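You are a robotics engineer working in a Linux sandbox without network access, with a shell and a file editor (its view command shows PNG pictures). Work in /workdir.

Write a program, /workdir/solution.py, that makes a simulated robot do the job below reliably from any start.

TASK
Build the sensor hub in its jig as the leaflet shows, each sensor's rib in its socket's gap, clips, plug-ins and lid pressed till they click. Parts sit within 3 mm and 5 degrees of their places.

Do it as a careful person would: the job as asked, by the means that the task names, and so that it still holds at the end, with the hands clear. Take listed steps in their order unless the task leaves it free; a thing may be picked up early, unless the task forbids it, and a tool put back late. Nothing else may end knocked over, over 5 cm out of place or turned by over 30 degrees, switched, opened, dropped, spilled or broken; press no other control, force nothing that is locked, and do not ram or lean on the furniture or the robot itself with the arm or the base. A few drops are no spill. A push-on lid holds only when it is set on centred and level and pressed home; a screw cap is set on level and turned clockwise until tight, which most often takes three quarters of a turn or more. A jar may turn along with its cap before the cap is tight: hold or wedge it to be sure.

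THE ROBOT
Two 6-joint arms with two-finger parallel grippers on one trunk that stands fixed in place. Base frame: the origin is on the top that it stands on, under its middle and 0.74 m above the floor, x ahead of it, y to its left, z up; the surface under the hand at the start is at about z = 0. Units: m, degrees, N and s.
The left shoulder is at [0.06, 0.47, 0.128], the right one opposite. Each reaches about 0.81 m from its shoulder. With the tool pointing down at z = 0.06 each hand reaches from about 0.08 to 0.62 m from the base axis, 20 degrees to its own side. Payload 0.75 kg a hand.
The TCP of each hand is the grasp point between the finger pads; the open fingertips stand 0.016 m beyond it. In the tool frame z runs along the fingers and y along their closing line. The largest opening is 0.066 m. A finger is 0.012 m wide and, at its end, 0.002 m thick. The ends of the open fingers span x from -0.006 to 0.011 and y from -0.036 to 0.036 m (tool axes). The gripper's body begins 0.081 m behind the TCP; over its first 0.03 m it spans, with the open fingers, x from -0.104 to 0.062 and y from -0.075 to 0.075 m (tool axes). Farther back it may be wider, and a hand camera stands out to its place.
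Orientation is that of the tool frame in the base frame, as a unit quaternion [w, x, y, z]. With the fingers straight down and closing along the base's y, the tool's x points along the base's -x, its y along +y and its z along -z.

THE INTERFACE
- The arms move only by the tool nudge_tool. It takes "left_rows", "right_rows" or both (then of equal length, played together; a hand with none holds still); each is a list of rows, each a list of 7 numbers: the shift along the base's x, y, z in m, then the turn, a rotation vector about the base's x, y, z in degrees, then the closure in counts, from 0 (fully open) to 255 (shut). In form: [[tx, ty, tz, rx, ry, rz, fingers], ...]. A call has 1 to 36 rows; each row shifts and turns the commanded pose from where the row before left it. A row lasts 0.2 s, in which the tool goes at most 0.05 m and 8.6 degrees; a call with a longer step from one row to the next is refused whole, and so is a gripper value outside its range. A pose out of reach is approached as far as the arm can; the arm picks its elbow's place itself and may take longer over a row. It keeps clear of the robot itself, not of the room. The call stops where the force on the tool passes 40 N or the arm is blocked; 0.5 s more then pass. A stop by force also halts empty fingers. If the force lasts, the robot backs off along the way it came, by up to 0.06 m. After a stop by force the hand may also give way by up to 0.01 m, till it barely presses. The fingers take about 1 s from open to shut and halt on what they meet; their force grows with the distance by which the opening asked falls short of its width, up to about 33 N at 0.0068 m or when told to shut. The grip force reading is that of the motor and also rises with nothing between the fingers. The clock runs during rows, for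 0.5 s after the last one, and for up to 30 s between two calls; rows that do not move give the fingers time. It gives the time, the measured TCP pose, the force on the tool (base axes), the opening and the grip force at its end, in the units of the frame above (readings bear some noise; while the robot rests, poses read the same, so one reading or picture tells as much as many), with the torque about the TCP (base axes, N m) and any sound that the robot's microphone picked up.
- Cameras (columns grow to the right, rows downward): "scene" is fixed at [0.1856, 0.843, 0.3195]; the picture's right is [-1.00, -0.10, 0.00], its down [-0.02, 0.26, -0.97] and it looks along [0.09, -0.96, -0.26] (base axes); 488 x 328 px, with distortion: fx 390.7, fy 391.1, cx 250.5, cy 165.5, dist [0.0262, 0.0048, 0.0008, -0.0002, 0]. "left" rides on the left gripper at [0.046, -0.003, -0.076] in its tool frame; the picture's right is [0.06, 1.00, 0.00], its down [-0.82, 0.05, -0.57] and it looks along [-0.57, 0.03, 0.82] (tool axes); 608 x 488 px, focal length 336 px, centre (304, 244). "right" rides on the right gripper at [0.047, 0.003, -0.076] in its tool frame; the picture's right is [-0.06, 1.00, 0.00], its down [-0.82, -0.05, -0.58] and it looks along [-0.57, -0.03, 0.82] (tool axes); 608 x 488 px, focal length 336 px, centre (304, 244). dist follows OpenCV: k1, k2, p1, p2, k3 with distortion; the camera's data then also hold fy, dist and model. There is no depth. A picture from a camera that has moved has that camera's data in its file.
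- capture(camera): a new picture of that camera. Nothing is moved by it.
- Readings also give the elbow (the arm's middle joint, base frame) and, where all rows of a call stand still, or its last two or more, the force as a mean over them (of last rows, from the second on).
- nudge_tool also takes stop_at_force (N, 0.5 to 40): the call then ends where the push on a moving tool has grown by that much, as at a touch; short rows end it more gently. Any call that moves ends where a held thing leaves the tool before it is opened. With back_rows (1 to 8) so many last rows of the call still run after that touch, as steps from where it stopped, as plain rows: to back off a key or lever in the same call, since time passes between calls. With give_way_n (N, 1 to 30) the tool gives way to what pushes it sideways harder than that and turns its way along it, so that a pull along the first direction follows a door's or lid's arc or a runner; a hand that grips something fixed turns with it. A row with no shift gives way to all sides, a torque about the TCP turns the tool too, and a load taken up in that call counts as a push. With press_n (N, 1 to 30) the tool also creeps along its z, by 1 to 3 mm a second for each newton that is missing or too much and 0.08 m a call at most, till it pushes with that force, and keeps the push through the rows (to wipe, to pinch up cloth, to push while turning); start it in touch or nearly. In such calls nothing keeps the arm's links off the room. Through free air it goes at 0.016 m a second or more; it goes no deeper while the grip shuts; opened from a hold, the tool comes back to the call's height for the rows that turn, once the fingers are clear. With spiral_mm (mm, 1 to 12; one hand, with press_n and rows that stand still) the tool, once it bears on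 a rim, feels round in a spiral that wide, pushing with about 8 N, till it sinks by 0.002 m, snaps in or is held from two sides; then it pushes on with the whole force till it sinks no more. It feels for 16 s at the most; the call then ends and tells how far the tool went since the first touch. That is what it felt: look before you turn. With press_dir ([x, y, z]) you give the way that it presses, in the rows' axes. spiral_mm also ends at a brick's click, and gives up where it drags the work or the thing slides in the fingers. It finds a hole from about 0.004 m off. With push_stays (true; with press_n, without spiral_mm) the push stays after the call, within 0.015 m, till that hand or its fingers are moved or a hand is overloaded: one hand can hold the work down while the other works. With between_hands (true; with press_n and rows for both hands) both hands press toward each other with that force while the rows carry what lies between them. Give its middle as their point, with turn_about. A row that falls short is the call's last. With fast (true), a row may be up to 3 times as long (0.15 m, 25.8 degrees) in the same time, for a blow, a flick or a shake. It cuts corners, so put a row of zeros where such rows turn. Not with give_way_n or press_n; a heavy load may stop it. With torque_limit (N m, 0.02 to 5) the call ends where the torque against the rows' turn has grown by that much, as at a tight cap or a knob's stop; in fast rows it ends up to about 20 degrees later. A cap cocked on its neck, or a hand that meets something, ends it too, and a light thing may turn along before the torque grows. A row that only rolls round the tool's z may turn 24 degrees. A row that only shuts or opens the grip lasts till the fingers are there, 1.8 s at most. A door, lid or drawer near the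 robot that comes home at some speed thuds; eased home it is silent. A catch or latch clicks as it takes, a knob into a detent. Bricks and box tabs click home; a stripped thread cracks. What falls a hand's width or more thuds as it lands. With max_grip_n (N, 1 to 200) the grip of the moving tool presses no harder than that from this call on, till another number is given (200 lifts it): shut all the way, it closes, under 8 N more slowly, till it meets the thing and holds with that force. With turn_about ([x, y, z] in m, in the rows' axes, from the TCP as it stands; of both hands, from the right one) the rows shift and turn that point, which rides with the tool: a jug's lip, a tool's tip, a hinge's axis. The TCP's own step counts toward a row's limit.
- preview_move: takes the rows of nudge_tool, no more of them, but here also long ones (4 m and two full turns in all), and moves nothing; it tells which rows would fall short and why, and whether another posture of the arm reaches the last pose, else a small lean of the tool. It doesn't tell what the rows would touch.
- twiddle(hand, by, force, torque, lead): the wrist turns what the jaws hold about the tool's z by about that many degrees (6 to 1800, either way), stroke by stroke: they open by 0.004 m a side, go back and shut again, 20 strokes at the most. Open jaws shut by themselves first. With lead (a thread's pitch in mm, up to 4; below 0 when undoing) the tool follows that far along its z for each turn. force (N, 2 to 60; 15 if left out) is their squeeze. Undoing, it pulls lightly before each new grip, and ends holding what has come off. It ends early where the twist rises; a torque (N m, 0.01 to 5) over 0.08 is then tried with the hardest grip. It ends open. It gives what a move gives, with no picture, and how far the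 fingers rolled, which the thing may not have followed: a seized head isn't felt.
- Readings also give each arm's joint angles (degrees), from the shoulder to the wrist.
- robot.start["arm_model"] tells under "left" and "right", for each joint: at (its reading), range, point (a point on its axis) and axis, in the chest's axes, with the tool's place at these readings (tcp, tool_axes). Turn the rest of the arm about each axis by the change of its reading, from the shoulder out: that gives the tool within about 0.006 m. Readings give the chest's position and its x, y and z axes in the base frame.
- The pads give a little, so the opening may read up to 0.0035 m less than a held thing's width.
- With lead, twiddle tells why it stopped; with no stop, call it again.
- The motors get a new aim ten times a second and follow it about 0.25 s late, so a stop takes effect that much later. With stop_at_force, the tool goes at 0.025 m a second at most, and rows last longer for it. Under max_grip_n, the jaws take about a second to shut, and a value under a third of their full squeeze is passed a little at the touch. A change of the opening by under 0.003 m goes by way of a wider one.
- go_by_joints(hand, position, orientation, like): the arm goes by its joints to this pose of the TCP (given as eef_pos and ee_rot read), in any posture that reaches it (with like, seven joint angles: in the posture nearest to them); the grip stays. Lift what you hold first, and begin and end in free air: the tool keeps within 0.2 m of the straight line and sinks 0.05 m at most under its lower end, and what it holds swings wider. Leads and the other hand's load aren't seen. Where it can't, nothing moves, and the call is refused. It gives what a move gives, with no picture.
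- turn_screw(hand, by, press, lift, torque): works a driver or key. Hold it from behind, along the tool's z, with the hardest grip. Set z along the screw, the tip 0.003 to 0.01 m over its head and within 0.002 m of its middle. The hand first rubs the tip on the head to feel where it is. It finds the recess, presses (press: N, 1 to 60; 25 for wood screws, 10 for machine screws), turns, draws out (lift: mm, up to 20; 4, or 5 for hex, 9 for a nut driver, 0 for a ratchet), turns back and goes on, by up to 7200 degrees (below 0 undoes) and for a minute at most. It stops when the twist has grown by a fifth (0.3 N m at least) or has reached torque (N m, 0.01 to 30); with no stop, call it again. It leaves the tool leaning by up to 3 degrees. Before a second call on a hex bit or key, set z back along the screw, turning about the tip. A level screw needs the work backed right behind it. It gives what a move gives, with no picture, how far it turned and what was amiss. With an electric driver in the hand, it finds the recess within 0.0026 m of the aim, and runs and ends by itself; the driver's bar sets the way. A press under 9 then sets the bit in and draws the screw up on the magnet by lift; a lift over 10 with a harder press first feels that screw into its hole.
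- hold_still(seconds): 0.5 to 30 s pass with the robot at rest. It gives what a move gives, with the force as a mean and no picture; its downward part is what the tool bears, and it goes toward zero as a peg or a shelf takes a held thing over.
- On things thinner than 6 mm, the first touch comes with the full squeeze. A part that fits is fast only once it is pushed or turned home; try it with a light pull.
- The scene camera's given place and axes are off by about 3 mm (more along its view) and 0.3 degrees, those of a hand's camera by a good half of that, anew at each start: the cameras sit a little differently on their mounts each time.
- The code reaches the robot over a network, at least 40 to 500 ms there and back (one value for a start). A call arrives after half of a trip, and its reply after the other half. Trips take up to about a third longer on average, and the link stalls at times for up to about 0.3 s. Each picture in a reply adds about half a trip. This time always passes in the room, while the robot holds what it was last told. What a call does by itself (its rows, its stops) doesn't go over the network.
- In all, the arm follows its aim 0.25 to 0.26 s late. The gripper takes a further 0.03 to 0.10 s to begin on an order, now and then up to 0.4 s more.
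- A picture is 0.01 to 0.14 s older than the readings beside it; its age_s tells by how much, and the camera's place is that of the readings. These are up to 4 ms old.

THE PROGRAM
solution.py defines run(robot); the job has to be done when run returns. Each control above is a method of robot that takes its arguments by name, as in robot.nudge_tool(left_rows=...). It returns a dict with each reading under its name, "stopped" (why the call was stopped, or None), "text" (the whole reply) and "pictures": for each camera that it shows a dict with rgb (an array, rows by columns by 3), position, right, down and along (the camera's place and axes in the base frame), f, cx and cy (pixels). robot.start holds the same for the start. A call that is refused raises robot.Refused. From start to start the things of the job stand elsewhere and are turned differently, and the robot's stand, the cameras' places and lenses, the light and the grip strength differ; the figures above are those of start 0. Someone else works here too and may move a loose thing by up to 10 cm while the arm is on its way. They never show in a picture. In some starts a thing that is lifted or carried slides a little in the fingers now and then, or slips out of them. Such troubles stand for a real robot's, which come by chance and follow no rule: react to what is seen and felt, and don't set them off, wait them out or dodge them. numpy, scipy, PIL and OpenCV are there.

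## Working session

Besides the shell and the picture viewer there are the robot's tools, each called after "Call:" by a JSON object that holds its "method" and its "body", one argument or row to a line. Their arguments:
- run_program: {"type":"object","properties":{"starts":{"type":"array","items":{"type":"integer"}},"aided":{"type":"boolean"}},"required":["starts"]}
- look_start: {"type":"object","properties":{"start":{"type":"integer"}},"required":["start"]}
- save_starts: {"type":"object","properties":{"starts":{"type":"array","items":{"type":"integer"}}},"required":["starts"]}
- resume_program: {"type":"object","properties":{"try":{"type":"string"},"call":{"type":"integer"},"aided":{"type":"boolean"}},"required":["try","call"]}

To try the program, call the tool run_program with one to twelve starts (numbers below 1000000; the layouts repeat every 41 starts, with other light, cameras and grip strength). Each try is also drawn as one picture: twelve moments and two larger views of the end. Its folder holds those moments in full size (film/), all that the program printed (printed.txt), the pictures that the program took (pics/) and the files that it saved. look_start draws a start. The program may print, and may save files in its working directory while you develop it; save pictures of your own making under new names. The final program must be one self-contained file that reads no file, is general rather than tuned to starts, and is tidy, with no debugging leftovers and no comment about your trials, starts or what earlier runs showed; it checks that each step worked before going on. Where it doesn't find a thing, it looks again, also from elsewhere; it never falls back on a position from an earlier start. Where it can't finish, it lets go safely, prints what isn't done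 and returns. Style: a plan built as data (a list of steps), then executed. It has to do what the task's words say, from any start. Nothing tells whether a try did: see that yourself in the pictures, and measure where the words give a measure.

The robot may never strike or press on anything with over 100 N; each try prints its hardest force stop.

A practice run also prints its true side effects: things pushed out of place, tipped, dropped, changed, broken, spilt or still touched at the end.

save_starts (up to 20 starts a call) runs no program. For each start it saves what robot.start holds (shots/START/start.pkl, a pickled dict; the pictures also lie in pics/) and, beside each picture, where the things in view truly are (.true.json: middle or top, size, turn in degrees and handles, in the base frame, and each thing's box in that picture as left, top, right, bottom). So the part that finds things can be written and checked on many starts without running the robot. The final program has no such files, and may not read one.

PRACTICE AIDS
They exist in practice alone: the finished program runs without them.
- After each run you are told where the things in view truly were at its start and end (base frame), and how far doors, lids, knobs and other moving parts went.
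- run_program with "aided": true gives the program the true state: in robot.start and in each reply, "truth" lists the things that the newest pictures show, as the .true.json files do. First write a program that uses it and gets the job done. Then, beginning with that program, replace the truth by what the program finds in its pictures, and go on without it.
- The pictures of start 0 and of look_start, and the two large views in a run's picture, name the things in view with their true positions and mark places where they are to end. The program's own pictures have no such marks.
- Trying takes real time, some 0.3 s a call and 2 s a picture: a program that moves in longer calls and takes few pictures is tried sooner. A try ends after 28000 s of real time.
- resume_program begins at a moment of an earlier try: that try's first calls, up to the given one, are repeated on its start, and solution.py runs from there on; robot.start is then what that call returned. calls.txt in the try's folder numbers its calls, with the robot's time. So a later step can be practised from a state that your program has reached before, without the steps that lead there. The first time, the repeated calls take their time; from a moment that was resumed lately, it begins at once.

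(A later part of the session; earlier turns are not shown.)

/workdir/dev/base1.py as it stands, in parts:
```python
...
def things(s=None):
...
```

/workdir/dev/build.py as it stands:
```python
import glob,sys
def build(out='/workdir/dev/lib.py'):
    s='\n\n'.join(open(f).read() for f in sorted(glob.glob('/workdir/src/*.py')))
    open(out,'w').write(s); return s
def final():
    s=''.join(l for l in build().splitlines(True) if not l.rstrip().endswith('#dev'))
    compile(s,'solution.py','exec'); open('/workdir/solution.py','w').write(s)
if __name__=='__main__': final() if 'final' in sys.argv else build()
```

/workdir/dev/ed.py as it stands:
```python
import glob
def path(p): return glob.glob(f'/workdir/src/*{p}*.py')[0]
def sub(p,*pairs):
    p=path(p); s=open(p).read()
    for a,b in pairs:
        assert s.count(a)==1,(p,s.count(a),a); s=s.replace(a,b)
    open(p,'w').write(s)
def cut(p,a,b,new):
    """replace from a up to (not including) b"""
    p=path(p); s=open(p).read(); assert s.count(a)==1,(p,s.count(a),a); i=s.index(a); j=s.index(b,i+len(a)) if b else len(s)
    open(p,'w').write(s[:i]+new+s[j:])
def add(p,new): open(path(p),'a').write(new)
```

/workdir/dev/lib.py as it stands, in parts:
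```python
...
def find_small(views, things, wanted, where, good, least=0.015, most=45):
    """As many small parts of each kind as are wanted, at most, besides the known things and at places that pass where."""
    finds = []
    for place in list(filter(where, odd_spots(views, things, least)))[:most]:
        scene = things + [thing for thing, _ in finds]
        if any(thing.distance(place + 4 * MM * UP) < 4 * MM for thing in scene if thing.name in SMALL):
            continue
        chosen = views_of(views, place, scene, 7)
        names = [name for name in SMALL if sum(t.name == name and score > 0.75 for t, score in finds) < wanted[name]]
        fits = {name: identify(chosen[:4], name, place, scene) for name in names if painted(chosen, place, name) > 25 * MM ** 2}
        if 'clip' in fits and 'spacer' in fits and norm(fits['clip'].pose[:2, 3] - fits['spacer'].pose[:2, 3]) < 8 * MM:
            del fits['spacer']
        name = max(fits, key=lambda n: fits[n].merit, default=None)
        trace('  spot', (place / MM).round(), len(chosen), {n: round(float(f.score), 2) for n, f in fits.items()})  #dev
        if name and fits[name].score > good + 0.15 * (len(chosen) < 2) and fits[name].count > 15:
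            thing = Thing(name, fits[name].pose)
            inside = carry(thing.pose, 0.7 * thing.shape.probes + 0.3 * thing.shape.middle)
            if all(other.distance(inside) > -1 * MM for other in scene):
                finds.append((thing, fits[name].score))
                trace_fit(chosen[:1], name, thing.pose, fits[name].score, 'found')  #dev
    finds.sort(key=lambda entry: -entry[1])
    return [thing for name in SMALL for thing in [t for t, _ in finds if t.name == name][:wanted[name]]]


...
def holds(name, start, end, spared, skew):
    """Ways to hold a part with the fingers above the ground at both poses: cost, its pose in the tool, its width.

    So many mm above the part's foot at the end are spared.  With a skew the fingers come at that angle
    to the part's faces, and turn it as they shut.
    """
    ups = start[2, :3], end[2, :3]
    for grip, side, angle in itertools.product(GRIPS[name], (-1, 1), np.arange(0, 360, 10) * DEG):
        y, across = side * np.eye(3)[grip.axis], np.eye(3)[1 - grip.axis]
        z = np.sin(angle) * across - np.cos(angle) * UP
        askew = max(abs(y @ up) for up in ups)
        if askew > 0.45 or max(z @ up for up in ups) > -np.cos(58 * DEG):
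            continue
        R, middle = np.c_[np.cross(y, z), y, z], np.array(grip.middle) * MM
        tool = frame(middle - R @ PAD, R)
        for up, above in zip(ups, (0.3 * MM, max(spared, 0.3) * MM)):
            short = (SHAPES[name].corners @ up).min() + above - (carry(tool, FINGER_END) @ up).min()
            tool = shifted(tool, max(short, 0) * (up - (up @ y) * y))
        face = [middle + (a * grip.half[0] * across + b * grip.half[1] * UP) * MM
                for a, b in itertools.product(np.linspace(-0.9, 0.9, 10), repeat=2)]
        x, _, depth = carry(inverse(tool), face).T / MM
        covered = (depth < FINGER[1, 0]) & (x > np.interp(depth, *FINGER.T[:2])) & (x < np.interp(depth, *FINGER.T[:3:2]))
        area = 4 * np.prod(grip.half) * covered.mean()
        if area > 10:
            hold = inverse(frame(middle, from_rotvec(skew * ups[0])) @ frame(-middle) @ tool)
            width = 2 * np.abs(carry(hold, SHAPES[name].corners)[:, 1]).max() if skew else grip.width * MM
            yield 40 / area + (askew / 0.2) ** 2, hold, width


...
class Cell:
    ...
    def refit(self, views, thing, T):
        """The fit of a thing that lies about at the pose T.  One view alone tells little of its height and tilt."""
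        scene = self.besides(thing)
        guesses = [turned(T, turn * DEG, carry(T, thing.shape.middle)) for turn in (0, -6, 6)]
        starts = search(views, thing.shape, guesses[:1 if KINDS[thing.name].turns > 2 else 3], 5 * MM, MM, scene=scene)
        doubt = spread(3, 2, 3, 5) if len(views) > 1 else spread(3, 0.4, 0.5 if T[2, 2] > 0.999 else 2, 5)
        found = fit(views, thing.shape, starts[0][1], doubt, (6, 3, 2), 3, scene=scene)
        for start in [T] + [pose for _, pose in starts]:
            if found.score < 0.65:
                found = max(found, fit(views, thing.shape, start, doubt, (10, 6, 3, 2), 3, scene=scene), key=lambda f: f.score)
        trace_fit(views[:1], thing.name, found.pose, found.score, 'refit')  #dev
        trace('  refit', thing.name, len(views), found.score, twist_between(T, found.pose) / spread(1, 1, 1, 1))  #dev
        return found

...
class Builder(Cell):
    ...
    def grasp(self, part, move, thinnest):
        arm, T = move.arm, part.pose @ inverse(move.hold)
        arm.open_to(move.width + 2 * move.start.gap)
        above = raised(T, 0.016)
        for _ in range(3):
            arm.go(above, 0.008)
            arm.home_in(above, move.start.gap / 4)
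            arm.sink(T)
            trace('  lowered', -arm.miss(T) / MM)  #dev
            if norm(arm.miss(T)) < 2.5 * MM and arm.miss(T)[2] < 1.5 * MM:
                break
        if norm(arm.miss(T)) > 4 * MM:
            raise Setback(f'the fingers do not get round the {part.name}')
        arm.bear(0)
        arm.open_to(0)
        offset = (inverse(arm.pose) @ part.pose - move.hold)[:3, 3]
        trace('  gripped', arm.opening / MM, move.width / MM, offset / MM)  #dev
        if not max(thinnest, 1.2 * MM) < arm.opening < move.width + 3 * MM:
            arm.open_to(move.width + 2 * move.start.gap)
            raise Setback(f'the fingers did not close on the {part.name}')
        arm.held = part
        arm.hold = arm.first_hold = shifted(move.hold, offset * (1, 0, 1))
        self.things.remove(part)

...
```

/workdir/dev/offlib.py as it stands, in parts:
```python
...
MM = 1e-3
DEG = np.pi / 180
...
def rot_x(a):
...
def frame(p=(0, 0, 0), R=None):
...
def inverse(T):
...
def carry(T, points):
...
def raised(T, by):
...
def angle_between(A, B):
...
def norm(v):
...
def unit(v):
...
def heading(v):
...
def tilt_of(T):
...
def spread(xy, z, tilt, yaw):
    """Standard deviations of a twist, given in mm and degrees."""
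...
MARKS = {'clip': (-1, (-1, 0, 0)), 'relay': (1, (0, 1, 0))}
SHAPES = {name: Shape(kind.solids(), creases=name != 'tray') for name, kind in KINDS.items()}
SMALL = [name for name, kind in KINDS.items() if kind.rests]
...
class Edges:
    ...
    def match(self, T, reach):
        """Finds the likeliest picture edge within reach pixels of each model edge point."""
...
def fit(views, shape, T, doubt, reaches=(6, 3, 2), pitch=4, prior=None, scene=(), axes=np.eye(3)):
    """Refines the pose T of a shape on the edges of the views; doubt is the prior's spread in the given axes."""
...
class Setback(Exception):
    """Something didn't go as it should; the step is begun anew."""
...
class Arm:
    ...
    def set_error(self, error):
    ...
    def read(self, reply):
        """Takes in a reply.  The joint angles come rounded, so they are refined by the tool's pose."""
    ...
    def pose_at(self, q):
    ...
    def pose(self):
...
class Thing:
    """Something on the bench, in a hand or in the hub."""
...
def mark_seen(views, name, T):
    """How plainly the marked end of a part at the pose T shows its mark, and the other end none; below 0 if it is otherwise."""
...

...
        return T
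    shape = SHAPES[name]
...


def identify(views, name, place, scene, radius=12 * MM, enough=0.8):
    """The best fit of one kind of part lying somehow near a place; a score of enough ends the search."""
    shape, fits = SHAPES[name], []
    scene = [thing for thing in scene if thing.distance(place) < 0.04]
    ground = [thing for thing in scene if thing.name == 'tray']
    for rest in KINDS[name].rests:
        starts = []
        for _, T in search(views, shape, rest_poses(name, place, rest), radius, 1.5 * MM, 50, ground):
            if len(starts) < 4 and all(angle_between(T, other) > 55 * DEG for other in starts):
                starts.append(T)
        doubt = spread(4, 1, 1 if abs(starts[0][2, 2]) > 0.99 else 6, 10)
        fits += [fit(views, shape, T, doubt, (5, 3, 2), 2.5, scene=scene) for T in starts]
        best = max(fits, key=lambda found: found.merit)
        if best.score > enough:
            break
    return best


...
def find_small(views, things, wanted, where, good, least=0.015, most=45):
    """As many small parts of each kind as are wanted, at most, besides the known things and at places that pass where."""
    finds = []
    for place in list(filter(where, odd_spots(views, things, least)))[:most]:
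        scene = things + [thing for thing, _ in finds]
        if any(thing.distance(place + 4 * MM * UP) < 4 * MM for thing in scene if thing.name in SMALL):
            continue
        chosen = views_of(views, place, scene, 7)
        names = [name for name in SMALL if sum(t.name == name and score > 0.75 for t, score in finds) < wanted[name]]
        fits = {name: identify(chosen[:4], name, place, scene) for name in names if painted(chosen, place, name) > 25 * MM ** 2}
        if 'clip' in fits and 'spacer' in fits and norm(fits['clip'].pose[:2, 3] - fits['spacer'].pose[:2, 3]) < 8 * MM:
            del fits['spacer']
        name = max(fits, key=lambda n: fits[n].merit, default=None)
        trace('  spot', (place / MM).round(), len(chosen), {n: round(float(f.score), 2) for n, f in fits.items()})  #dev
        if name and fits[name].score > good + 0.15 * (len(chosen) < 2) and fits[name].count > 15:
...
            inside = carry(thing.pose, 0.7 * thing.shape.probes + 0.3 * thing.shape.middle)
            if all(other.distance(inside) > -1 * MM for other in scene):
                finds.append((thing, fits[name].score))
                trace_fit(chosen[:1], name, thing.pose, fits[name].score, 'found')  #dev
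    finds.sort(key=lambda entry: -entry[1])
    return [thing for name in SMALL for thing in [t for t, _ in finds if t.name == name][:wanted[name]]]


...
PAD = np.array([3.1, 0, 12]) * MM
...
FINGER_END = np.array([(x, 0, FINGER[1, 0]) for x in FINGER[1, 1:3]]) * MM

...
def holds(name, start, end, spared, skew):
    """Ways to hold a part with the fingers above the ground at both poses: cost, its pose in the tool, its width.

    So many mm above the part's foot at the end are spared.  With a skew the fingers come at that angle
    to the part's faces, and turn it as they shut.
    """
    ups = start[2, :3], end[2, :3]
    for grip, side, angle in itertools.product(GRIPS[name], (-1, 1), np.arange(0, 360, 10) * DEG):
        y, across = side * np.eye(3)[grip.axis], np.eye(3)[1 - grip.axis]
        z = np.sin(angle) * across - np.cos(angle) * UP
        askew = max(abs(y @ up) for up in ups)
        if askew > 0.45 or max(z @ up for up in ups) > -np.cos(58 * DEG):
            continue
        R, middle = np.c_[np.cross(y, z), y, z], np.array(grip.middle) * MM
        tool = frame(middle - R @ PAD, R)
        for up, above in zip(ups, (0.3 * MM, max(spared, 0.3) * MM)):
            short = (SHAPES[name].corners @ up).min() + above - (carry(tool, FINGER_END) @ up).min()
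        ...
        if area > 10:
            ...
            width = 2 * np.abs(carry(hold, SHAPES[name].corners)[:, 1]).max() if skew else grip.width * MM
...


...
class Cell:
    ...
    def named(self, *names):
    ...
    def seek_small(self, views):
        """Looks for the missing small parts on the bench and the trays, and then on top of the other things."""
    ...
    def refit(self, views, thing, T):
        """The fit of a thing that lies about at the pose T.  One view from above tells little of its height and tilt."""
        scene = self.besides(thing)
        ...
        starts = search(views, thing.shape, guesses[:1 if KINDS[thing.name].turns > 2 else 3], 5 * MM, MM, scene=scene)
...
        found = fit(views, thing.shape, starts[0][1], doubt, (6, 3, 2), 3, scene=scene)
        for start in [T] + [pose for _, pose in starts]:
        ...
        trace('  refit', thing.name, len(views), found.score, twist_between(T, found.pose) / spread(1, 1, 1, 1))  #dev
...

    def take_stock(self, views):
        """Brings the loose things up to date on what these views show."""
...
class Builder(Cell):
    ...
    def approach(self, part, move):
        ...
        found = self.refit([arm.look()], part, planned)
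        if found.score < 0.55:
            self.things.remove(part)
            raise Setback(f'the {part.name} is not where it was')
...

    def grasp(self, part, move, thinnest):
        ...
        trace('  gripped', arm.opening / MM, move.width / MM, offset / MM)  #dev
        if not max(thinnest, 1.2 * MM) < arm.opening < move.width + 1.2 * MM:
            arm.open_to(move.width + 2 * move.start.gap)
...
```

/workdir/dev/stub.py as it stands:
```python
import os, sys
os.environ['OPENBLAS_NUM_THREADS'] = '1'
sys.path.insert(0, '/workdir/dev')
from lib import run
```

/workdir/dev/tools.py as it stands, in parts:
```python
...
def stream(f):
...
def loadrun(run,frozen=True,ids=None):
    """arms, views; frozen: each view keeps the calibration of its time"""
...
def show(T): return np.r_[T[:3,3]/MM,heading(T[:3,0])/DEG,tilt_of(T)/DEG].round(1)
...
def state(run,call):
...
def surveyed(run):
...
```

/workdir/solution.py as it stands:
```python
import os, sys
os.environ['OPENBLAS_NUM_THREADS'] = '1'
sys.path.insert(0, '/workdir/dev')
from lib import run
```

View /workdir/v/a.png

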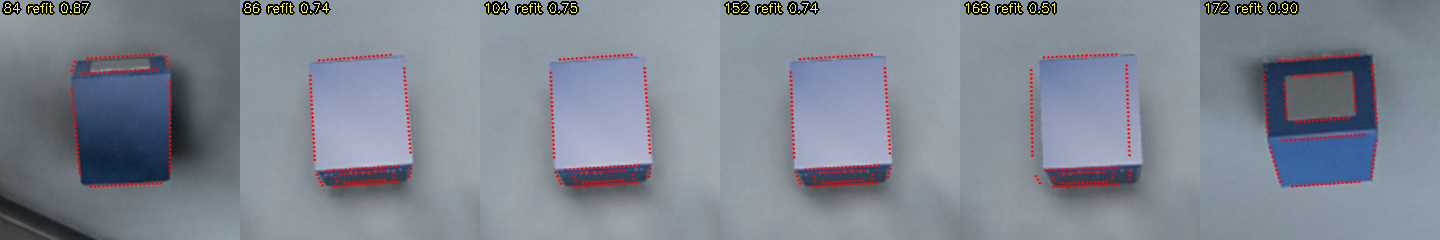

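```bash
cd /workdir/dev; python3 - <<'E'
from ed import *
sub('60',('''def identify(views''','''def right_way_round(views, name, T):
    """The pose T, or that turned end for end, whichever the part's mark speaks for."""
    if name not in MARKS or mark_seen(views, name, T) > -0.15:
        return T
    shape = SHAPES[name]
    T = T @ frame(shape.middle, rot_x(np.pi)) @ frame(-shape.middle)
    return fit(views[:4], shape, T, spread(1, 0.4, 0.5, 2), (3, 2), 3).pose


def identify(views'''),
("            thing = Thing(name, fits[name].pose)\n","            thing = Thing(name, right_way_round(chosen, name, fits[name].pose))\n"))
sub('70',('''One view alone tells little of its height and tilt."""''','''One view from above tells little of its height and tilt."""'''),
("        doubt = spread(3, 2, 3, 5) if len(views) > 1 else spread(3, 0.4, 0.5 if T[2, 2] > 0.999 else 2, 5)\n",
"        slant = 1 - views[0].tool[2, 2] ** 2\n        doubt = spread(3, 2, 3, 5) if len(views) > 1 else spread(3, 0.4 + 3 * slant, 0.5 if T[2, 2] > 0.999 else 2, 5)\n"),
("        return found\n\n    def take_stock","        return found._replace(pose=right_way_round(views, thing.name, found.pose))\n\n    def take_stock"))
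sub('80',("""        if found.score < 0.55:
            self.things.remove(part)
            raise Setback(f'the {part.name} is not where it was')
        part.pose = found.pose
        return norm(part.middle - carry(planned, part.shape.middle)) < 4 * MM and angle_between(planned, part.pose) < 10 * DEG
""","""        if found.score < 0.55:
            self.things.remove(part)
            raise Setback(f'the {part.name} is not where it was')
        shift = carry(found.pose, part.shape.middle) - part.middle
        as_planned = norm(shift[:2]) < 4.5 * MM and angle_between(planned, found.pose) < 10 * DEG
        part.pose = found.pose if as_planned else raised(found.pose, -shift[2])
        return as_planned
"""),
("arm.opening < move.width + 3 * MM","arm.opening < move.width + 1.2 * MM"))
sub('65',("""            yield 40 / area + (askew / 0.2) ** 2, hold, width
""","""            ends_unseen = name in MARKS and abs(unit(carry(tool, CAMERA))[2]) < 0.5
            yield 40 / area + (askew / 0.2) ** 2 + 2 * ends_unseen, hold, width
"""),
("FINGER_END =","CAMERA = np.array([46, 0, -110]) * MM      # about where it looks from just before a grasp\nFINGER_END ="))
E
cat > t.py <<'E'
from tools import *
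devlog.QUIET=True
for run in sys.argv[1:]:
    b,views=surveyed(run); views=views[:34]; old=b.named(*SMALL); b.things=[t for t in b.things if t not in old]
    t0=time.time(); b.seek_small(views)
    print(run,round(time.time()-t0),[(t.name[:2],round(tilt_of(t.pose)/DEG)) for t in b.named(*SMALL)])
E
(python3 t.py 019_start84 016_start111 & python3 t.py 019_start86 019_start85; wait)
```

```text
019_start86 33 [('sp', 0), ('sp', 0), ('sp', 0), ('sp', 0), ('cl', 0), ('cl', 0), ('cl', 0), ('cl', 0), ('re', 0), ('re', 0), ('fu', 88), ('bl', 0), ('se', 0), ('se', 0), ('se', 0), ('se', 0)]
019_start85 30 [('sp', 0), ('sp', 0), ('sp', 0), ('sp', 0), ('cl', 0), ('cl', 0), ('cl', 0), ('cl', 0), ('re', 0), ('re', 0), ('fu', 88), ('bl', 0), ('se', 0), ('se', 0), ('se', 0), ('se', 0)]
019_start84 44 [('sp', 0), ('sp', 0), ('sp', 0), ('sp', 0), ('cl', 0), ('cl', 0), ('cl', 0), ('cl', 0), ('re', 0), ('re', 0), ('fu', 114), ('bl', 0), ('se', 0), ('se', 0), ('se', 0), ('se', 0)]
016_start111 38 [('sp', 0), ('sp', 0), ('sp', 0), ('sp', 0), ('cl', 0), ('cl', 0), ('cl', 0), ('cl', 0), ('re', 0), ('re', 90), ('fu', 88), ('bl', 0), ('se', 0), ('se', 0), ('se', 0), ('se', 0)]
```

```bash
cd /workdir; python3 dev/build.py && cp dev/stub.py solution.py
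```

```text
(no output)
```

Call:
{"method": "run_program", "body": {
  "starts": [93,94,95,96,97,98,99,100,102,103,104],
  "aided": true
}}

```text
start 93: the program ran to its end; ended at 1298 s after 625 calls; force stops 0; side effects: none; picture: runs/020_start93/film.png
truly, at the start (base frame, m): hub board middle [0.454, 0.121, 0.012], turned -17.0 degrees; white spacer middle [0.416, 0.034, 0.007], turned -166.0 degrees; white spacer middle [0.153, 0.218, 0.007], turned -160.0 degrees; white spacer middle [0.39, 0.404, 0.007], turned -98.0 degrees; white spacer middle [0.48, 0.246, 0.007], turned 148.0 degrees; yellow board clip middle [0.129, 0.167, 0.007], turned 69.0 degrees; yellow board clip middle [0.464, 0.369, 0.007], turned -158.0 degrees; yellow board clip middle [0.347, 0.139, 0.007], turned -28.0 degrees; yellow board clip middle [0.188, 0.02, 0.007], turned 173.0 degrees; flex sensor middle [0.239, -0.429, 0.018], turned 78.0 degrees; flex sensor middle [0.408, -0.06, 0.018], turned -99.0 degrees; flex sensor middle [0.263, -0.166, 0.022], turned 170.0 degrees; flex sensor middle [0.313, -0.189, 0.022], turned 37.0 degrees; blue relay middle [0.161, -0.233, 0.012], turned -14.0 degrees; blue relay middle [0.324, -0.285, 0.016], turned -141.0 degrees; red fuse middle [0.229, -0.17, 0.009], turned 93.0 degrees
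truly, at the end (base frame, m): hub board middle [0.295, 0.0, 0.039], turned -90.0 degrees; yellow board clip middle [0.33, 0.056, 0.036], turned 68.0 degrees; yellow board clip middle [0.259, -0.046, 0.036], turned 142.0 degrees; yellow board clip middle [0.331, -0.056, 0.036], turned 136.0 degrees; yellow board clip middle [0.258, 0.056, 0.036], turned -169.0 degrees; flex sensor middle [0.293, 0.013, 0.047], turned -90.0 degrees; hub lid middle [0.295, 0.0, 0.047], turned -90.0 degrees; spacer tray middle [0.29, 0.265, 0.005], turned -90.0 degrees; plug-in tray middle [0.29, -0.265, 0.005], turned -90.0 degrees
The hub is built.

start 94: the program ran to its end; ended at 1241 s after 747 calls; force stops 0; side effects: none; picture: runs/020_start94/film.png
truly, at the start (base frame, m): hub board middle [0.47, 0.174, 0.012], turned -73.0 degrees; white spacer middle [0.338, 0.455, 0.007], turned 32.0 degrees; white spacer middle [0.451, 0.305, 0.007], turned -170.0 degrees; white spacer middle [0.272, 0.207, 0.011], turned -172.0 degrees; yellow board clip middle [0.138, 0.206, 0.007], turned -14.0 degrees; yellow board clip middle [0.174, 0.264, 0.007], turned -171.0 degrees; yellow board clip middle [0.35, 0.288, 0.011], turned -18.0 degrees; yellow board clip middle [0.299, 0.332, 0.011], turned -92.0 degrees; flex sensor middle [0.442, -0.017, 0.018], turned -87.0 degrees; flex sensor middle [0.387, -0.223, 0.018], turned 174.0 degrees; blue relay middle [0.325, -0.124, 0.012], turned 172.0 degrees; blue relay middle [0.186, -0.133, 0.012], turned -165.0 degrees; green terminal block middle [0.185, -0.081, 0.01], turned 51.0 degrees; red fuse middle [0.396, -0.181, 0.002], turned -132.0 degrees; hub lid middle [0.476, -0.171, 0.033], turned 91.0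 degrees; hub base middle [0.295, 0.0, 0.023], turned -90.0 degrees
truly, at the end (base frame, m): hub board middle [0.295, 0.001, 0.039], turned -90.0 degrees; yellow board clip middle [0.259, -0.046, 0.036], turned -22.0 degrees; yellow board clip middle [0.331, -0.056, 0.036], turned -111.0 degrees; flex sensor middle [0.294, -0.012, 0.047], turned -89.0 degrees; flex sensor middle [0.294, 0.04, 0.047], turned -89.0 degrees; flex sensor middle [0.294, 0.014, 0.047], turned -89.0 degrees; blue relay middle [0.327, -0.029, 0.041], turned -90.0 degrees; blue relay middle [0.327, 0.031, 0.042], turned -89.0 degrees; green terminal block middle [0.263, 0.021, 0.038], turned 89.0 degrees; red fuse middle [0.263, -0.017, 0.038], turned 91.0 degrees; hub lid middle [0.295, 0.0, 0.047], turned 90.0 degrees; plug-in tray middle [0.264, -0.298, 0.005], turned -105.0 degrees; spacer tray middle [0.284, 0.276, 0.005], turned -101.0 degrees
Trying again: the clip is not where it was
Trying again: the fingers did not close on the clip
The hub is built.

start 95: the program ran to its end; ended at 1203 s after 923 calls; force stops 0; side effects: none; picture: runs/020_start95/film.png
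truly, at the start (base frame, m): hub board middle [0.403, 0.123, 0.012], turned -97.0 degrees; white spacer middle [0.113, 0.03, 0.007], turned 5.0 degrees; white spacer middle [0.223, 0.361, 0.007], turned 144.0 degrees; white spacer middle [0.361, -0.098, 0.007], turned -162.0 degrees; white spacer middle [0.151, 0.223, 0.007], turned -48.0 degrees; yellow board clip middle [0.238, 0.099, 0.011], turned -1.0 degrees; yellow board clip middle [0.387, 0.274, 0.007], turned -127.0 degrees; yellow board clip middle [0.097, -0.021, 0.007], turned 48.0 degrees; yellow board clip middle [0.337, 0.357, 0.007], turned -139.0 degrees; flex sensor middle [0.101, -0.099, 0.018], turned 101.0 degrees; flex sensor middle [0.252, -0.484, 0.018], turned 32.0 degrees; flex sensor middle [0.213, -0.187, 0.018], turned -140.0 degrees; flex sensor middle [0.218, -0.247, 0.022], turned -40.0 degrees; blue relay middle [0.366, 0.008, 0.012], turned -23.0 degrees; blue relay middle [0.477, -0.071, 0.012], turned 77.0 degrees; green terminal block middle [0.369, -0.161, 0.01], turned -64.0 degrees
truly, at the end (base frame, m): hub board middle [0.245, -0.049, 0.039], turned -90.0 degrees; yellow board clip middle [0.281, 0.006, 0.036], turned -166.0 degrees; yellow board clip middle [0.281, -0.106, 0.036], turned 135.0 degrees; yellow board clip middle [0.209, 0.006, 0.036], turned 175.0 degrees; flex sensor middle [0.244, -0.088, 0.047], turned -90.0 degrees; flex sensor middle [0.244, -0.036, 0.047], turned -90.0 degrees; flex sensor middle [0.244, -0.01, 0.047], turned -89.0 degrees; blue relay middle [0.278, -0.019, 0.041], turned -91.0 degrees; hub lid middle [0.245, -0.05, 0.047], turned -90.0 degrees; plug-in tray middle [0.24, -0.315, 0.005], turned -90.0 degrees; spacer tray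 middle [0.253, 0.193, 0.005], turned -90.0 degrees
The hub is built.

start 96: the program ran to its end; ended at 1150 s after 758 calls; force stops 0; side effects: none; picture: runs/020_start96/film.png
truly, at the start (base frame, m): hub board middle [0.406, 0.207, 0.012], turned -88.0 degrees; white spacer middle [0.336, 0.31, 0.007], turned -89.0 degrees; yellow board clip middle [0.323, 0.205, 0.007], turned -155.0 degrees; yellow board clip middle [0.334, 0.271, 0.007], turned -9.0 degrees; yellow board clip middle [0.418, 0.045, 0.007], turned -46.0 degrees; flex sensor middle [0.432, -0.044, 0.018], turned 179.0 degrees; flex sensor middle [0.086, -0.036, 0.018], turned -85.0 degrees; flex sensor middle [0.319, -0.147, 0.018], turned -177.0 degrees; flex sensor middle [0.239, -0.478, 0.018], turned -133.0 degrees; blue relay middle [0.383, -0.38, 0.012], turned 154.0 degrees; blue relay middle [0.351, 0.029, 0.012], turned -17.0 degrees; green terminal block middle [0.071, -0.253, 0.01], turned -133.0 degrees; red fuse middle [0.191, -0.186, 0.006], turned -31.0 degrees; hub lid middle [0.405, -0.225, 0.033], turned -90.0 degrees; plug-in tray middle [0.246, -0.273, 0.005], turned -86.0 degrees; hub base middle [0.245, 0.0, 0.023], turned -90.0 degrees
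truly, at the end (base frame, m): hub board middle [0.244, -0.001, 0.039], turned -90.0 degrees; yellow board clip middle [0.28, -0.056, 0.036], turned 107.0 degrees; yellow board clip middle [0.208, 0.056, 0.036], turned -48.0 degrees; yellow board clip middle [0.28, 0.056, 0.036], turned -77.0 degrees; flex sensor middle [0.242, 0.012, 0.047], turned -89.0 degrees; blue relay middle [0.276, 0.029, 0.041], turned -90.0 degrees; red fuse middle [0.212, -0.019, 0.039], turned -90.0 degrees; hub lid middle [0.244, 0.0, 0.047], turned -90.0 degrees; plug-in tray middle [0.246, -0.273, 0.005], turned -86.0 degrees; spacer tray middle [0.24, 0.265, 0.005], turned -90.0 degrees
The hub is built.

start 97: the program ran to its end; ended at 1083 s after 721 calls; force stops 0; side effects: none; picture: runs/020_start97/film.png
truly, at the start (base frame, m): hub board middle [0.407, 0.06, 0.012], turned -62.0 degrees; white spacer middle [0.118, 0.052, 0.007], turned -29.0 degrees; white spacer middle [0.305, 0.236, 0.007], turned 159.0 degrees; white spacer middle [0.277, 0.3, 0.011], turned 176.0 degrees; white spacer middle [0.102, 0.336, 0.007], turned -45.0 degrees; yellow board clip middle [0.029, 0.067, 0.007], turned -38.0 degrees; yellow board clip middle [0.12, -0.058, 0.007], turned -10.0 degrees; yellow board clip middle [0.442, 0.359, 0.007], turned -169.0 degrees; yellow board clip middle [0.227, 0.077, 0.007], turned -123.0 degrees; flex sensor middle [0.429, -0.078, 0.018], turned -89.0 degrees; flex sensor middle [0.09, -0.325, 0.018], turned -160.0 degrees; flex sensor middle [0.365, -0.44, 0.018], turned -173.0 degrees; flex sensor middle [0.276, -0.239, 0.022], turned 80.0 degrees; blue relay middle [0.12, -0.124, 0.012], turned -124.0 degrees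; blue relay middle [0.404, -0.141, 0.012], turned -167.0 degrees; red fuse middle [0.408, -0.255, 0.002], turned -142.0 degrees
truly, at the end (base frame, m): hub board middle [0.245, -0.05, 0.039], turned -90.0 degrees; yellow board clip middle [0.28, -0.106, 0.036], turned 7.0 degrees; yellow board clip middle [0.28, 0.006, 0.036], turned -21.0 degrees; yellow board clip middle [0.208, -0.096, 0.036], turned 126.0 degrees; yellow board clip middle [0.208, 0.006, 0.036], turned -112.0 degrees; flex sensor middle [0.243, -0.011, 0.047], turned -90.0 degrees; blue relay middle [0.277, -0.02, 0.041], turned -90.0 degrees; blue relay middle [0.277, -0.08, 0.041], turned -90.0 degrees; hub lid middle [0.244, -0.05, 0.047], turned 90.0 degrees; plug-in tray middle [0.24, -0.315, 0.005], turned -90.0 degrees; spacer tray middle [0.226, 0.226, 0.005], turned -90.0 degrees
The hub is built.

start 98: the program ran to its end; ended at 1414 s after 893 calls; force stops 0; side effects: none; picture: runs/020_start98/film.png
truly, at the start (base frame, m): hub board middle [0.495, 0.183, 0.012], turned -100.0 degrees; white spacer middle [0.391, 0.265, 0.007], turned -121.0 degrees; white spacer middle [0.068, 0.076, 0.007], turned 13.0 degrees; white spacer middle [0.531, -0.044, 0.007], turned 12.0 degrees; white spacer middle [0.45, 0.071, 0.007], turned -173.0 degrees; yellow board clip middle [0.146, 0.157, 0.007], turned 148.0 degrees; yellow board clip middle [0.317, 0.115, 0.011], turned 111.0 degrees; yellow board clip middle [0.102, 0.003, 0.007], turned -8.0 degrees; yellow board clip middle [0.399, 0.151, 0.007], turned -145.0 degrees; flex sensor middle [0.374, -0.346, 0.018], turned -170.0 degrees; flex sensor middle [0.342, -0.404, 0.022], turned -161.0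 degrees; flex sensor middle [0.147, -0.213, 0.018], turned -74.0 degrees; blue relay middle [0.479, -0.066, 0.012], turned 75.0 degrees; blue relay middle [0.311, -0.35, 0.016], turned -115.0 degrees; green terminal block middle [0.106, -0.094, 0.01], turned -125.0 degrees; red fuse middle [0.145, -0.156, 0.002], turned -172.0 degrees
truly, at the end (base frame, m): hub board middle [0.294, -0.05, 0.039], turned -90.0 degrees; yellow board clip middle [0.331, -0.106, 0.036], turned 123.0 degrees; flex sensor middle [0.293, -0.063, 0.047], turned -89.0 degrees; blue relay middle [0.326, -0.08, 0.041], turned 91.0 degrees; hub lid middle [0.294, -0.05, 0.047], turned -90.0 degrees; plug-in tray middle [0.29, -0.315, 0.005], turned -90.0 degrees; spacer tray middle [0.29, 0.215, 0.005], turned -90.0 degrees
The hub is built.

start 99: the program ran to its end; ended at 1302 s after 829 calls; force stops 0; side effects: none; picture: runs/020_start99/film.png
truly, at the start (base frame, m): hub board middle [0.465, 0.294, 0.012], turned -116.0 degrees; white spacer middle [0.379, 0.441, 0.007], turned -79.0 degrees; white spacer middle [0.438, 0.029, 0.007], turned -153.0 degrees; white spacer middle [0.4, 0.05, 0.007], turned 3.0 degrees; white spacer middle [0.127, 0.107, 0.007], turned 161.0 degrees; yellow board clip middle [0.269, 0.366, 0.011], turned 47.0 degrees; yellow board clip middle [0.35, 0.221, 0.011], turned 116.0 degrees; yellow board clip middle [0.438, 0.169, 0.007], turned 157.0 degrees; yellow board clip middle [0.205, 0.429, 0.007], turned 109.0 degrees; flex sensor middle [0.282, -0.286, 0.022], turned -6.0 degrees; flex sensor middle [0.137, -0.05, 0.018], turned -110.0 degrees; flex sensor middle [0.474, -0.4, 0.018], turned 139.0 degrees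; flex sensor middle [0.099, -0.268, 0.018], turned -55.0 degrees; blue relay middle [0.465, 0.067, 0.012], turned -67.0 degrees; green terminal block middle [0.231, -0.274, 0.014], turned -110.0 degrees; hub lid middle [0.48, -0.198, 0.033], turned -89.0 degrees
truly, at the end (base frame, m): hub board middle [0.295, -0.001, 0.039], turned -90.0 degrees; yellow board clip middle [0.259, -0.046, 0.036], turned -111.0 degrees; yellow board clip middle [0.331, -0.056, 0.036], turned -144.0 degrees; flex sensor middle [0.293, -0.04, 0.047], turned -90.0 degrees; flex sensor middle [0.293, 0.038, 0.047], turned -89.0 degrees; flex sensor middle [0.293, -0.014, 0.047], turned -90.0 degrees; blue relay middle [0.327, -0.031, 0.041], turned -90.0 degrees; green terminal block middle [0.263, 0.019, 0.038], turned -90.0 degrees; red fuse middle [0.263, -0.019, 0.038], turned 90.0 degrees; hub lid middle [0.295, 0.0, 0.047], turned -90.0 degrees; spacer tray middle [0.295, 0.281, 0.005], turned -105.0 degrees; plug-in tray middle [0.276, -0.252, 0.005], turned -84.0 degrees
Trying again: the spacer is not where it was
Trying again: the fingers did not close on the clip
Trying again: the fingers did not close on the clip
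Trying again: the fingers did not close on the clip
Trying again: the fingers did not close on the clip
The hub is built.

start 100: the program ran to its end; ended at 1070 s after 814 calls; force stops 0; side effects: none; picture: runs/020_start100/film.png
truly, at the start (base frame, m): hub board middle [0.481, 0.391, 0.012], turned -48.0 degrees; white spacer middle [0.432, 0.135, 0.007], turned -69.0 degrees; white spacer middle [0.378, 0.375, 0.007], turned -13.0 degrees; yellow board clip middle [0.319, 0.23, 0.011], turned -125.0 degrees; yellow board clip middle [0.445, 0.171, 0.007], turned 70.0 degrees; yellow board clip middle [0.328, 0.456, 0.007], turned 3.0 degrees; flex sensor middle [0.44, -0.359, 0.018], turned 26.0 degrees; flex sensor middle [0.399, 0.021, 0.018], turned -166.0 degrees; flex sensor middle [0.189, 0.086, 0.018], turned -74.0 degrees; flex sensor middle [0.186, -0.033, 0.018], turned -52.0 degrees; blue relay middle [0.036, -0.13, 0.012], turned -121.0 degrees; blue relay middle [0.512, 0.093, 0.012], turned 177.0 degrees; green terminal block middle [0.099, -0.017, 0.01], turned -113.0 degrees; red fuse middle [0.142, -0.298, 0.002], turned -47.0 degrees; hub lid middle [0.463, -0.133, 0.033], turned -107.0 degrees; spacer tray middle [0.283, 0.306, 0.005], turned -91.0 degrees
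truly, at the end (base frame, m): hub board middle [0.296, 0.05, 0.039], turned -90.0 degrees; yellow board clip middle [0.331, -0.007, 0.036], turned 148.0 degrees; yellow board clip middle [0.259, 0.003, 0.036], turned 56.0 degrees; flex sensor middle [0.295, 0.011, 0.047], turned -90.0 degrees; flex sensor middle [0.295, 0.089, 0.047], turned -90.0 degrees; flex sensor middle [0.295, 0.063, 0.047], turned -90.0 degrees; flex sensor middle [0.295, 0.037, 0.047], turned -89.0 degrees; blue relay middle [0.328, 0.02, 0.042], turned 90.0 degrees; blue relay middle [0.328, 0.08, 0.041], turned -90.0 degrees; green terminal block middle [0.264, 0.07, 0.038], turned 90.0 degrees; red fuse middle [0.264, 0.032, 0.039], turned 91.0 degrees; hub lid middle [0.295, 0.049, 0.047], turned -90.0 degrees; spacer tray middle [0.283, 0.306, 0.005], turned -91.0 degrees; plug-in tray middle [0.29, -0.215, 0.005], turned -90.0 degrees
The hub is built.

start 102: the program ran to its end; ended at 3065 s after 3612 calls; force stops 0; side effects: none; picture: runs/020_start102/film.png
truly, at the start (base frame, m): hub board middle [0.372, 0.128, 0.012], turned 98.0 degrees; white spacer middle [0.421, 0.249, 0.007], turned -154.0 degrees; yellow board clip middle [0.347, 0.247, 0.007], turned 118.0 degrees; flex sensor middle [0.402, 0.019, 0.018], turned 80.0 degrees; flex sensor middle [0.156, -0.325, 0.022], turned 114.0 degrees; flex sensor middle [0.026, -0.094, 0.018], turned 99.0 degrees; flex sensor middle [0.091, -0.146, 0.018], turned 107.0 degrees; blue relay middle [-0.024, -0.152, 0.012], turned 21.0 degrees; blue relay middle [0.014, -0.185, 0.012], turned 8.0 degrees; green terminal block middle [0.352, -0.3, 0.01], turned 94.0 degrees; red fuse middle [0.238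, -0.101, 0.002], turned -141.0 degrees; hub lid middle [0.354, -0.147, 0.033], turned -90.0 degrees; hub leaflet middle [0.562, 0.007, 0.133], turned -89.0 degrees; hub base middle [0.195, 0.05, 0.023], turned -90.0 degrees; spacer tray middle [0.209, 0.364, 0.005], turned -88.0 degrees; plug-in tray middle [0.202, -0.228, 0.005], turned -94.0 degrees
truly, at the end (base frame, m): hub board middle [0.195, 0.05, 0.039], turned -90.0 degrees; yellow board clip middle [0.158, 0.003, 0.036], turned -24.0 degrees; yellow board clip middle [0.23, -0.006, 0.036], turned 141.0 degrees; flex sensor middle [0.194, 0.089, 0.047], turned -89.0 degrees; flex sensor middle [0.194, 0.011, 0.047], turned -90.0 degrees; flex sensor middle [0.194, 0.037, 0.047], turned -91.0 degrees; flex sensor middle [0.194, 0.063, 0.047], turned -90.0 degrees; blue relay middle [0.227, 0.08, 0.041], turned 89.0 degrees; blue relay middle [0.227, 0.02, 0.041], turned 90.0 degrees; green terminal block middle [0.163, 0.07, 0.038], turned -90.0 degrees; red fuse middle [0.163, 0.032, 0.038], turned -90.0 degrees; hub lid middle [0.194, 0.049, 0.047], turned -90.0 degrees; spacer tray middle [0.21, 0.364, 0.005], turned -88.0 degrees; plug-in tray middle [0.202, -0.228, 0.005], turned -94.0 degrees
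The hub is built.

start 103: the program ran to its end; ended at 1406 s after 849 calls; force stops 0; side effects: none; picture: runs/020_start103/film.png
truly, at the start (base frame, m): hub board middle [0.471, 0.32, 0.012], turned 174.0 degrees; white spacer middle [0.1, 0.21, 0.007], turned 33.0 degrees; white spacer middle [0.208, 0.131, 0.007], turned 57.0 degrees; white spacer middle [0.344, 0.19, 0.011], turned -9.0 degrees; white spacer middle [0.139, 0.015, 0.007], turned -165.0 degrees; yellow board clip middle [0.252, 0.377, 0.011], turned 112.0 degrees; yellow board clip middle [0.232, 0.286, 0.011], turned -38.0 degrees; yellow board clip middle [0.442, 0.04, 0.007], turned -154.0 degrees; yellow board clip middle [0.413, 0.231, 0.007], turned -55.0 degrees; flex sensor middle [0.173, 0.096, 0.018], turned 40.0 degrees; flex sensor middle [0.483, -0.07, 0.018], turned -29.0 degrees; flex sensor middle [0.514, -0.347, 0.018], turned 23.0 degrees; blue relay middle [0.256, -0.126, 0.012], turned -37.0 degrees; blue relay middle [0.43, 0.086, 0.012], turned 99.0 degrees; green terminal block middle [0.136, -0.125, 0.01], turned 93.0 degrees; red fuse middle [0.225, -0.136, 0.002], turned -95.0 degrees
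truly, at the end (base frame, m): hub board middle [0.294, 0.001, 0.039], turned -90.0 degrees; yellow board clip middle [0.331, -0.056, 0.036], turned -51.0 degrees; yellow board clip middle [0.331, 0.056, 0.036], turned -128.0 degrees; yellow board clip middle [0.259, -0.046, 0.036], turned -159.0 degrees; yellow board clip middle [0.259, 0.056, 0.036], turned -66.0 degrees; flex sensor middle [0.293, 0.04, 0.047], turned -89.0 degrees; blue relay middle [0.327, -0.029, 0.041], turned -90.0 degrees; blue relay middle [0.326, 0.031, 0.04], turned 90.0 degrees; green terminal block middle [0.262, 0.02, 0.038], turned 90.0 degrees; red fuse middle [0.262, -0.018, 0.038], turned 91.0 degrees; hub lid middle [0.295, 0.0, 0.047], turned -90.0 degrees; spacer tray middle [0.286, 0.275, 0.005], turned -91.0 degrees; plug-in tray middle [0.286, -0.264, 0.005], turned -92.0 degrees
Trying again: the clip is not where it was
The hub is built.

start 104: the program ran to its end; ended at 1360 s after 937 calls; force stops 1, the hardest at 40 N; side effects: none; picture: runs/020_start104/film.png
truly, at the start (base frame, m): hub board middle [0.451, 0.241, 0.012], turned 92.0 degrees; white spacer middle [0.376, 0.157, 0.007], turned 179.0 degrees; white spacer middle [0.147, 0.161, 0.007], turned 163.0 degrees; yellow board clip middle [0.576, 0.117, 0.007], turned 109.0 degrees; yellow board clip middle [0.447, 0.078, 0.007], turned 2.0 degrees; yellow board clip middle [0.317, 0.318, 0.011], turned 24.0 degrees; yellow board clip middle [0.419, 0.019, 0.007], turned -97.0 degrees; flex sensor middle [0.322, -0.218, 0.022], turned 179.0 degrees; flex sensor middle [0.151, -0.039, 0.018], turned 22.0 degrees; flex sensor middle [0.467, -0.215, 0.018], turned -36.0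 degrees; flex sensor middle [0.195, -0.259, 0.018], turned 48.0 degrees; blue relay middle [0.222, -0.409, 0.012], turned 70.0 degrees; blue relay middle [0.117, -0.125, 0.012], turned -111.0 degrees; green terminal block middle [0.456, -0.123, 0.01], turned 65.0 degrees; red fuse middle [0.494, -0.072, 0.002], turned 157.0 degrees; hub lid middle [0.471, -0.342, 0.033], turned -99.0 degrees
truly, at the end (base frame, m): hub board middle [0.295, 0.0, 0.039], turned -90.0 degrees; yellow board clip middle [0.331, -0.056, 0.036], turned 100.0 degrees; yellow board clip middle [0.259, -0.046, 0.036], turned -99.0 degrees; flex sensor middle [0.294, 0.039, 0.047], turned -89.0 degrees; flex sensor middle [0.294, 0.013, 0.047], turned -90.0 degrees; blue relay middle [0.327, -0.03, 0.041], turned 92.0 degrees; green terminal block middle [0.263, 0.02, 0.038], turned 90.0 degrees; hub lid middle [0.295, 0.0, 0.047], turned -90.0 degrees; spacer tray middle [0.267, 0.284, 0.005], turned -92.0 degrees; plug-in tray middle [0.313, -0.243, 0.005], turned -89.0 degrees
The hub is built.
```

```bash
cd /workdir; cp -r src v/src_020; python3 dev/brief.py 020 | cut -c1-700; grep -n -B6 -A4 "stopped\|force passed\|40 N" runs/020_start104/log.txt | cut -c1-250 | head -40
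```

```text
== 020_start100
447 block R D 1.0 25 [-10 -10] g24.1 SLID0.763/0.766[-0.6 3.6 0.0] | d[0.4 0.9 4.1] p0.4 SNAP p-0.5 => 0.622 [-0.3 0.0 -0.0
  plain:  sp sp sp sp bo cl cl cl cl re re fu se se se se li
== 020_start102
  plain:  sp sp sp sp2 bo cl cl cl cl re re fu bl se se se se li
== 020_start103
372 clip L D 0.9 13 [10 10] SETBACK the clip is not where it was clip R D 0.9 13 [10 10] g11.8 | e[0.2 0.4 5.1] d[0.3 0.5 1.2] SNAP p0.0 => 0.775 [-0.2 -0.7 1.1
760 sensor R D 2.5 10 [-10 -10] g9 | d[-0.1 0.9 2.1] p0.2 p0.0 p-0.0 p-0.1 SNAP p-0.3 POP => 0.879 [-0.1 0.8 -0.0 sensor R D 1.5 10 [-0 -0] g9 SNAP p-1.3 => 0.857 [-0.3 0.2 -0.0
  plain:  sp sp sp sp bo cl cl cl re re fu bl se se se li
== 020_start104
212 spacer L D 2.5 12.7 [-10 -10] STOP g11.8 SLID0.857/0.826[3.6 0.0 -0.0] | e[0.7 -0.5 25.7] p23.1 p15.5 d[0.3 0.3 3.0] p3.0 p3.0 => 0.764 [0.3 -0.4 0.2
  plain:  sp sp sp bo cl cl cl cl re re fu bl se se se se li
== 020_start93
  plain:  sp sp sp sp bo cl cl cl cl re re fu bl se se se se li
== 020_start94
243 clip L D 0.7 13 [-0 0] SETBACK the clip is not where it was clip L D 0.7 13 [0 0] g12 | e[0.0 0.5 5.7] d[0.2 0.0 2.2] SNAP p0.9 => 0.707 [-0.0 0.3 0.7
324 clip L D 1.8 13 [-10 -10] g14.4 SETBACK the fingers did not close on the clip clip L D 1.6 13 [10 10] g12 | e[0.9 -0.9 6.4] d[0.5 -0.6 0.1] SNAP p-0.7 => 0.807 [-0.0 0.0 0.1
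  plain:  sp sp sp sp bo cl cl re re fu bl se se se se li
== 020_start95
  plain:  sp sp sp sp bo2 cl cl cl cl re re fu bl se se se se li
== 020_start96
  plain:  sp sp sp sp bo cl cl cl cl re re fu bl se se se se li
== 020_start97
409 clip L D 2.5 13 [-20 -20] g11.9 BODY | e[-0.1 -0.5 6.7] d[-0.4 -0.7 1.6] p1.0 SNAP p0.1 => 0.879 [-0.4 0.0 0.1
  plain:  sp sp sp sp bo cl cl cl re re fu bl se se se se li
== 020_start98
  plain:  sp sp sp sp bo cl cl cl cl re re fu bl se se se se li
== 020_start99
104 spacer L D 0.7 12.7 [0 -0] SETBACK the spacer is not where it was spacer L D 0.7 12.7 [-0 -0] g11.4 | e[0.3 0.4 19.2] d[-0.1 0.9 -0.6] => 0.752 [-0.2 0.4 0.0
366 clip L D 1.9 13 [-10 -10] g14.3 SETBACK the fingers did not close on the clip clip L D 2.0 13 [10 10] g14.3 SETBACK the fingers did not close on the clip clip L D 2.1 13 [-10 -10] g14.3 SETBACK the fingers did not close on the clip clip L D 2.0 13 [10 10] g14.5 SETBACK the fingers did not close on the clip clip L D 2.5 13 [-10 -10] g11.9 | e[0.3 0.3 5.0] d[0.6 -0.5 1.9] p1.2 SNAP p0.1 => 0.699 [0.2 0.4 0.9
  plain:  sp sp sp bo cl cl cl re re fu bl se se se se li
437-    c254 t448.8 r635 l 5 [200.8 248.2  39.8] F [ 1.6 -0.4  2.7] o 23.6 0 
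438-   miss [ 1.17  0.12 -0.03] [-0.05  0.25 -0.07]
439-    c255 t450.7 r636 l 6 [202.6 248.7  28.2] F [ 0.4 -0.5  3.2] o 23.6 0 
440-    c256 t452.1 r636 l 3 [201.6 248.2  23.6] F [-0.1 -0.7  2.9] o 23.6 0 
441-  lowered [-0.58 -0.12 -0.17]
442-    c257 t453.7 r637 l 4 [202.  248.3  23.2] F [ 1.8 -2.  -1.5] o 23.6 0.1 
443:    c258 t454.8 r638 l 2 [202.4 247.6  25.3] F [-0.1 -0.3  1.1] o 11.8 26.5  stopped in row 1 (left hand): the force on the tool passed its limit at 40 N (the readings are from after the stop); the commanded pose is now the measured one
444-  gripped 11.8 12.7 [-1.17  0.18  1.47]
445-    c259 t456.4 r639 l 4 [200.6 248.3  43.5] F [-0.6 -0.2 -3.6] o 11.8 26.7 
446-    c260 t464.5 r645 l 49 [326.5 -27.1  98.2] F [-3.9  9.2 -2.6] o 11.8 26.9 
447-    c261 t468.1 r647 l 49 [325.8 -55.8  72.6] F [ 3.7 -9.4 -1.3] o 11.8 27.2 
```

```bash
cd /workdir/dev; cat > t.py <<'E'
from tools import *
import re
R=[]
for d in sorted(glob.glob('../runs/019_start*')+glob.glob('../runs/020_start*')):
    L=open(d+'/log.txt').read().split('\n'); E={e['id']:(e['truth'],e['q'],e['side'],e['error']) for e in stream(d+'/views.pkl')}; arms,_=loadrun(d,ids=[])
    for l in L:
        m=re.match(r'\s+c\d+ view (\d+)',l)
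        if m: vid=int(m[1])
        m=re.match(r'  gripped (\S+) (12.7|13) ',l)
        if m:
            tr,q,s,err=E[vid]; a=arms[s]; a.set_error(err); T=a.pose_at(q)
            c=[t for t in tr if t['name'] in('white spacer','yellow board clip')]
            if not c: continue
            t=min(c,key=lambda t:norm(np.array(t['centre'])-carry(T,(0,0,.05))))
            if t['tilt']==0: R.append((m[2],(heading(T[:,1])/DEG-t['yaw'])%180,float(m[1])))
for k in('12.7','13'):
    print(k,' '.join(f'{a:.0f}'+('*' if o>13 else '') for n,a,o in sorted((n,a%90,o) for n,a,o in R) if n==k))
E
python3 t.py; grep -B12 "c254 " ../runs/020_start104/log.txt | cut -c1-150; python3 - <<'E'
from fits import *
b=state('020_start104',212)
for t in b.named('tray','spacer'): print(t.name,show(t.pose))
tr=min(b.named('tray'),key=lambda t:-t.pose[1,3]); print([carry(inverse(tr.pose),t.pose[:3,3])/MM for t in b.named('spacer')])
E
```

```text
12.7 0 2 2 3 8 10 11 11 12 12 17 18 18 20 21 21 24 25* 25 25 29 30 30 31 32 33 35 37 39 39 40 40 42 42 44 45 45 45 48 49 50 52 55 55 55 56 56 59 60 60 64 65 65 65 65 67 68 69* 71 72 73 76 77 78 78 79 79 79 79 80 80 80 81 82 82 84 85 86 86 86 87 87 90
13 0 1 2 3 4 7 8* 9 12 13 18 19 20 22 22 22 22 23 23 25 25 30 30 30 31 32 35 36 36 36 38 39 39 40 40 40 40 43 43 45 48 50 51 51 51 51* 51* 52 52* 52* 54 54 54 57 58 61 61 62 64 68 68 71 73 73 74 75 76 76 77 77 77 80 80 82 82 82 83 83 84 85 85 86 87 89
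    c245 t435.2 r627 l 2 [262.1 -47.3  71.6] F [ 0.9 -3.7  0.1] o 23.6 0.2 
    c246 preview 11 every row is in reach
    c247 preview 12 every row is in reach
MOVE spacer [203.05 243.22   4.08] left direct 2.51 12.7 [-10. -10.]
    c248 t437.1 r628 l 2 [262.2 -47.4  71.8] F [ 1.6 -1.7 -0.3] o 42.6 0.1 
    c249 preview 12 every row is in reach
    c250 t438.5 r629 l 2 [262.  -47.4  72. ] F [ 1.2 -3.  -0.2] o 42.6 0 
    c251 t445.2 r632 l 29 [203.2 251.5  66.6] F [-0.6  0.7  2. ] o 42.6 0 
  arrived [ 1.88 -0.07  3.22]
    c252 view 46
  refit spacer 1 0.641 [-0.05  0.06  0.11  0.04  0.03 -0.58]
    c253 t447.0 r634 l 2 [202.9 252.   65.6] F [0.4 0.8 2. ] o 23.6 0.2 
    c254 t448.8 r635 l 5 [200.8 248.2  39.8] F [ 1.6 -0.4  2.7] o 23.6 0 
tray [ 314.  -243.2    0.2   90.9    0.1]
tray [264.5 283.5   0.1  88.1   0. ]
spacer [203.1 243.2   4.1  11.5   0. ]
spacer [257.9  55.8  13.8 -89.6   0.1]
spacer [329.9  56.3  13.8 -89.6   0.1]
spacer [258.6 -46.2  13.9 -89.6   0.1]
[array([-42.31,  60.09,   4.03]), array([-227.79,   -0.84,   13.73]), array([-224.96,  -72.79,   13.66]), array([-329.71,   -4.85,   13.81])]
```

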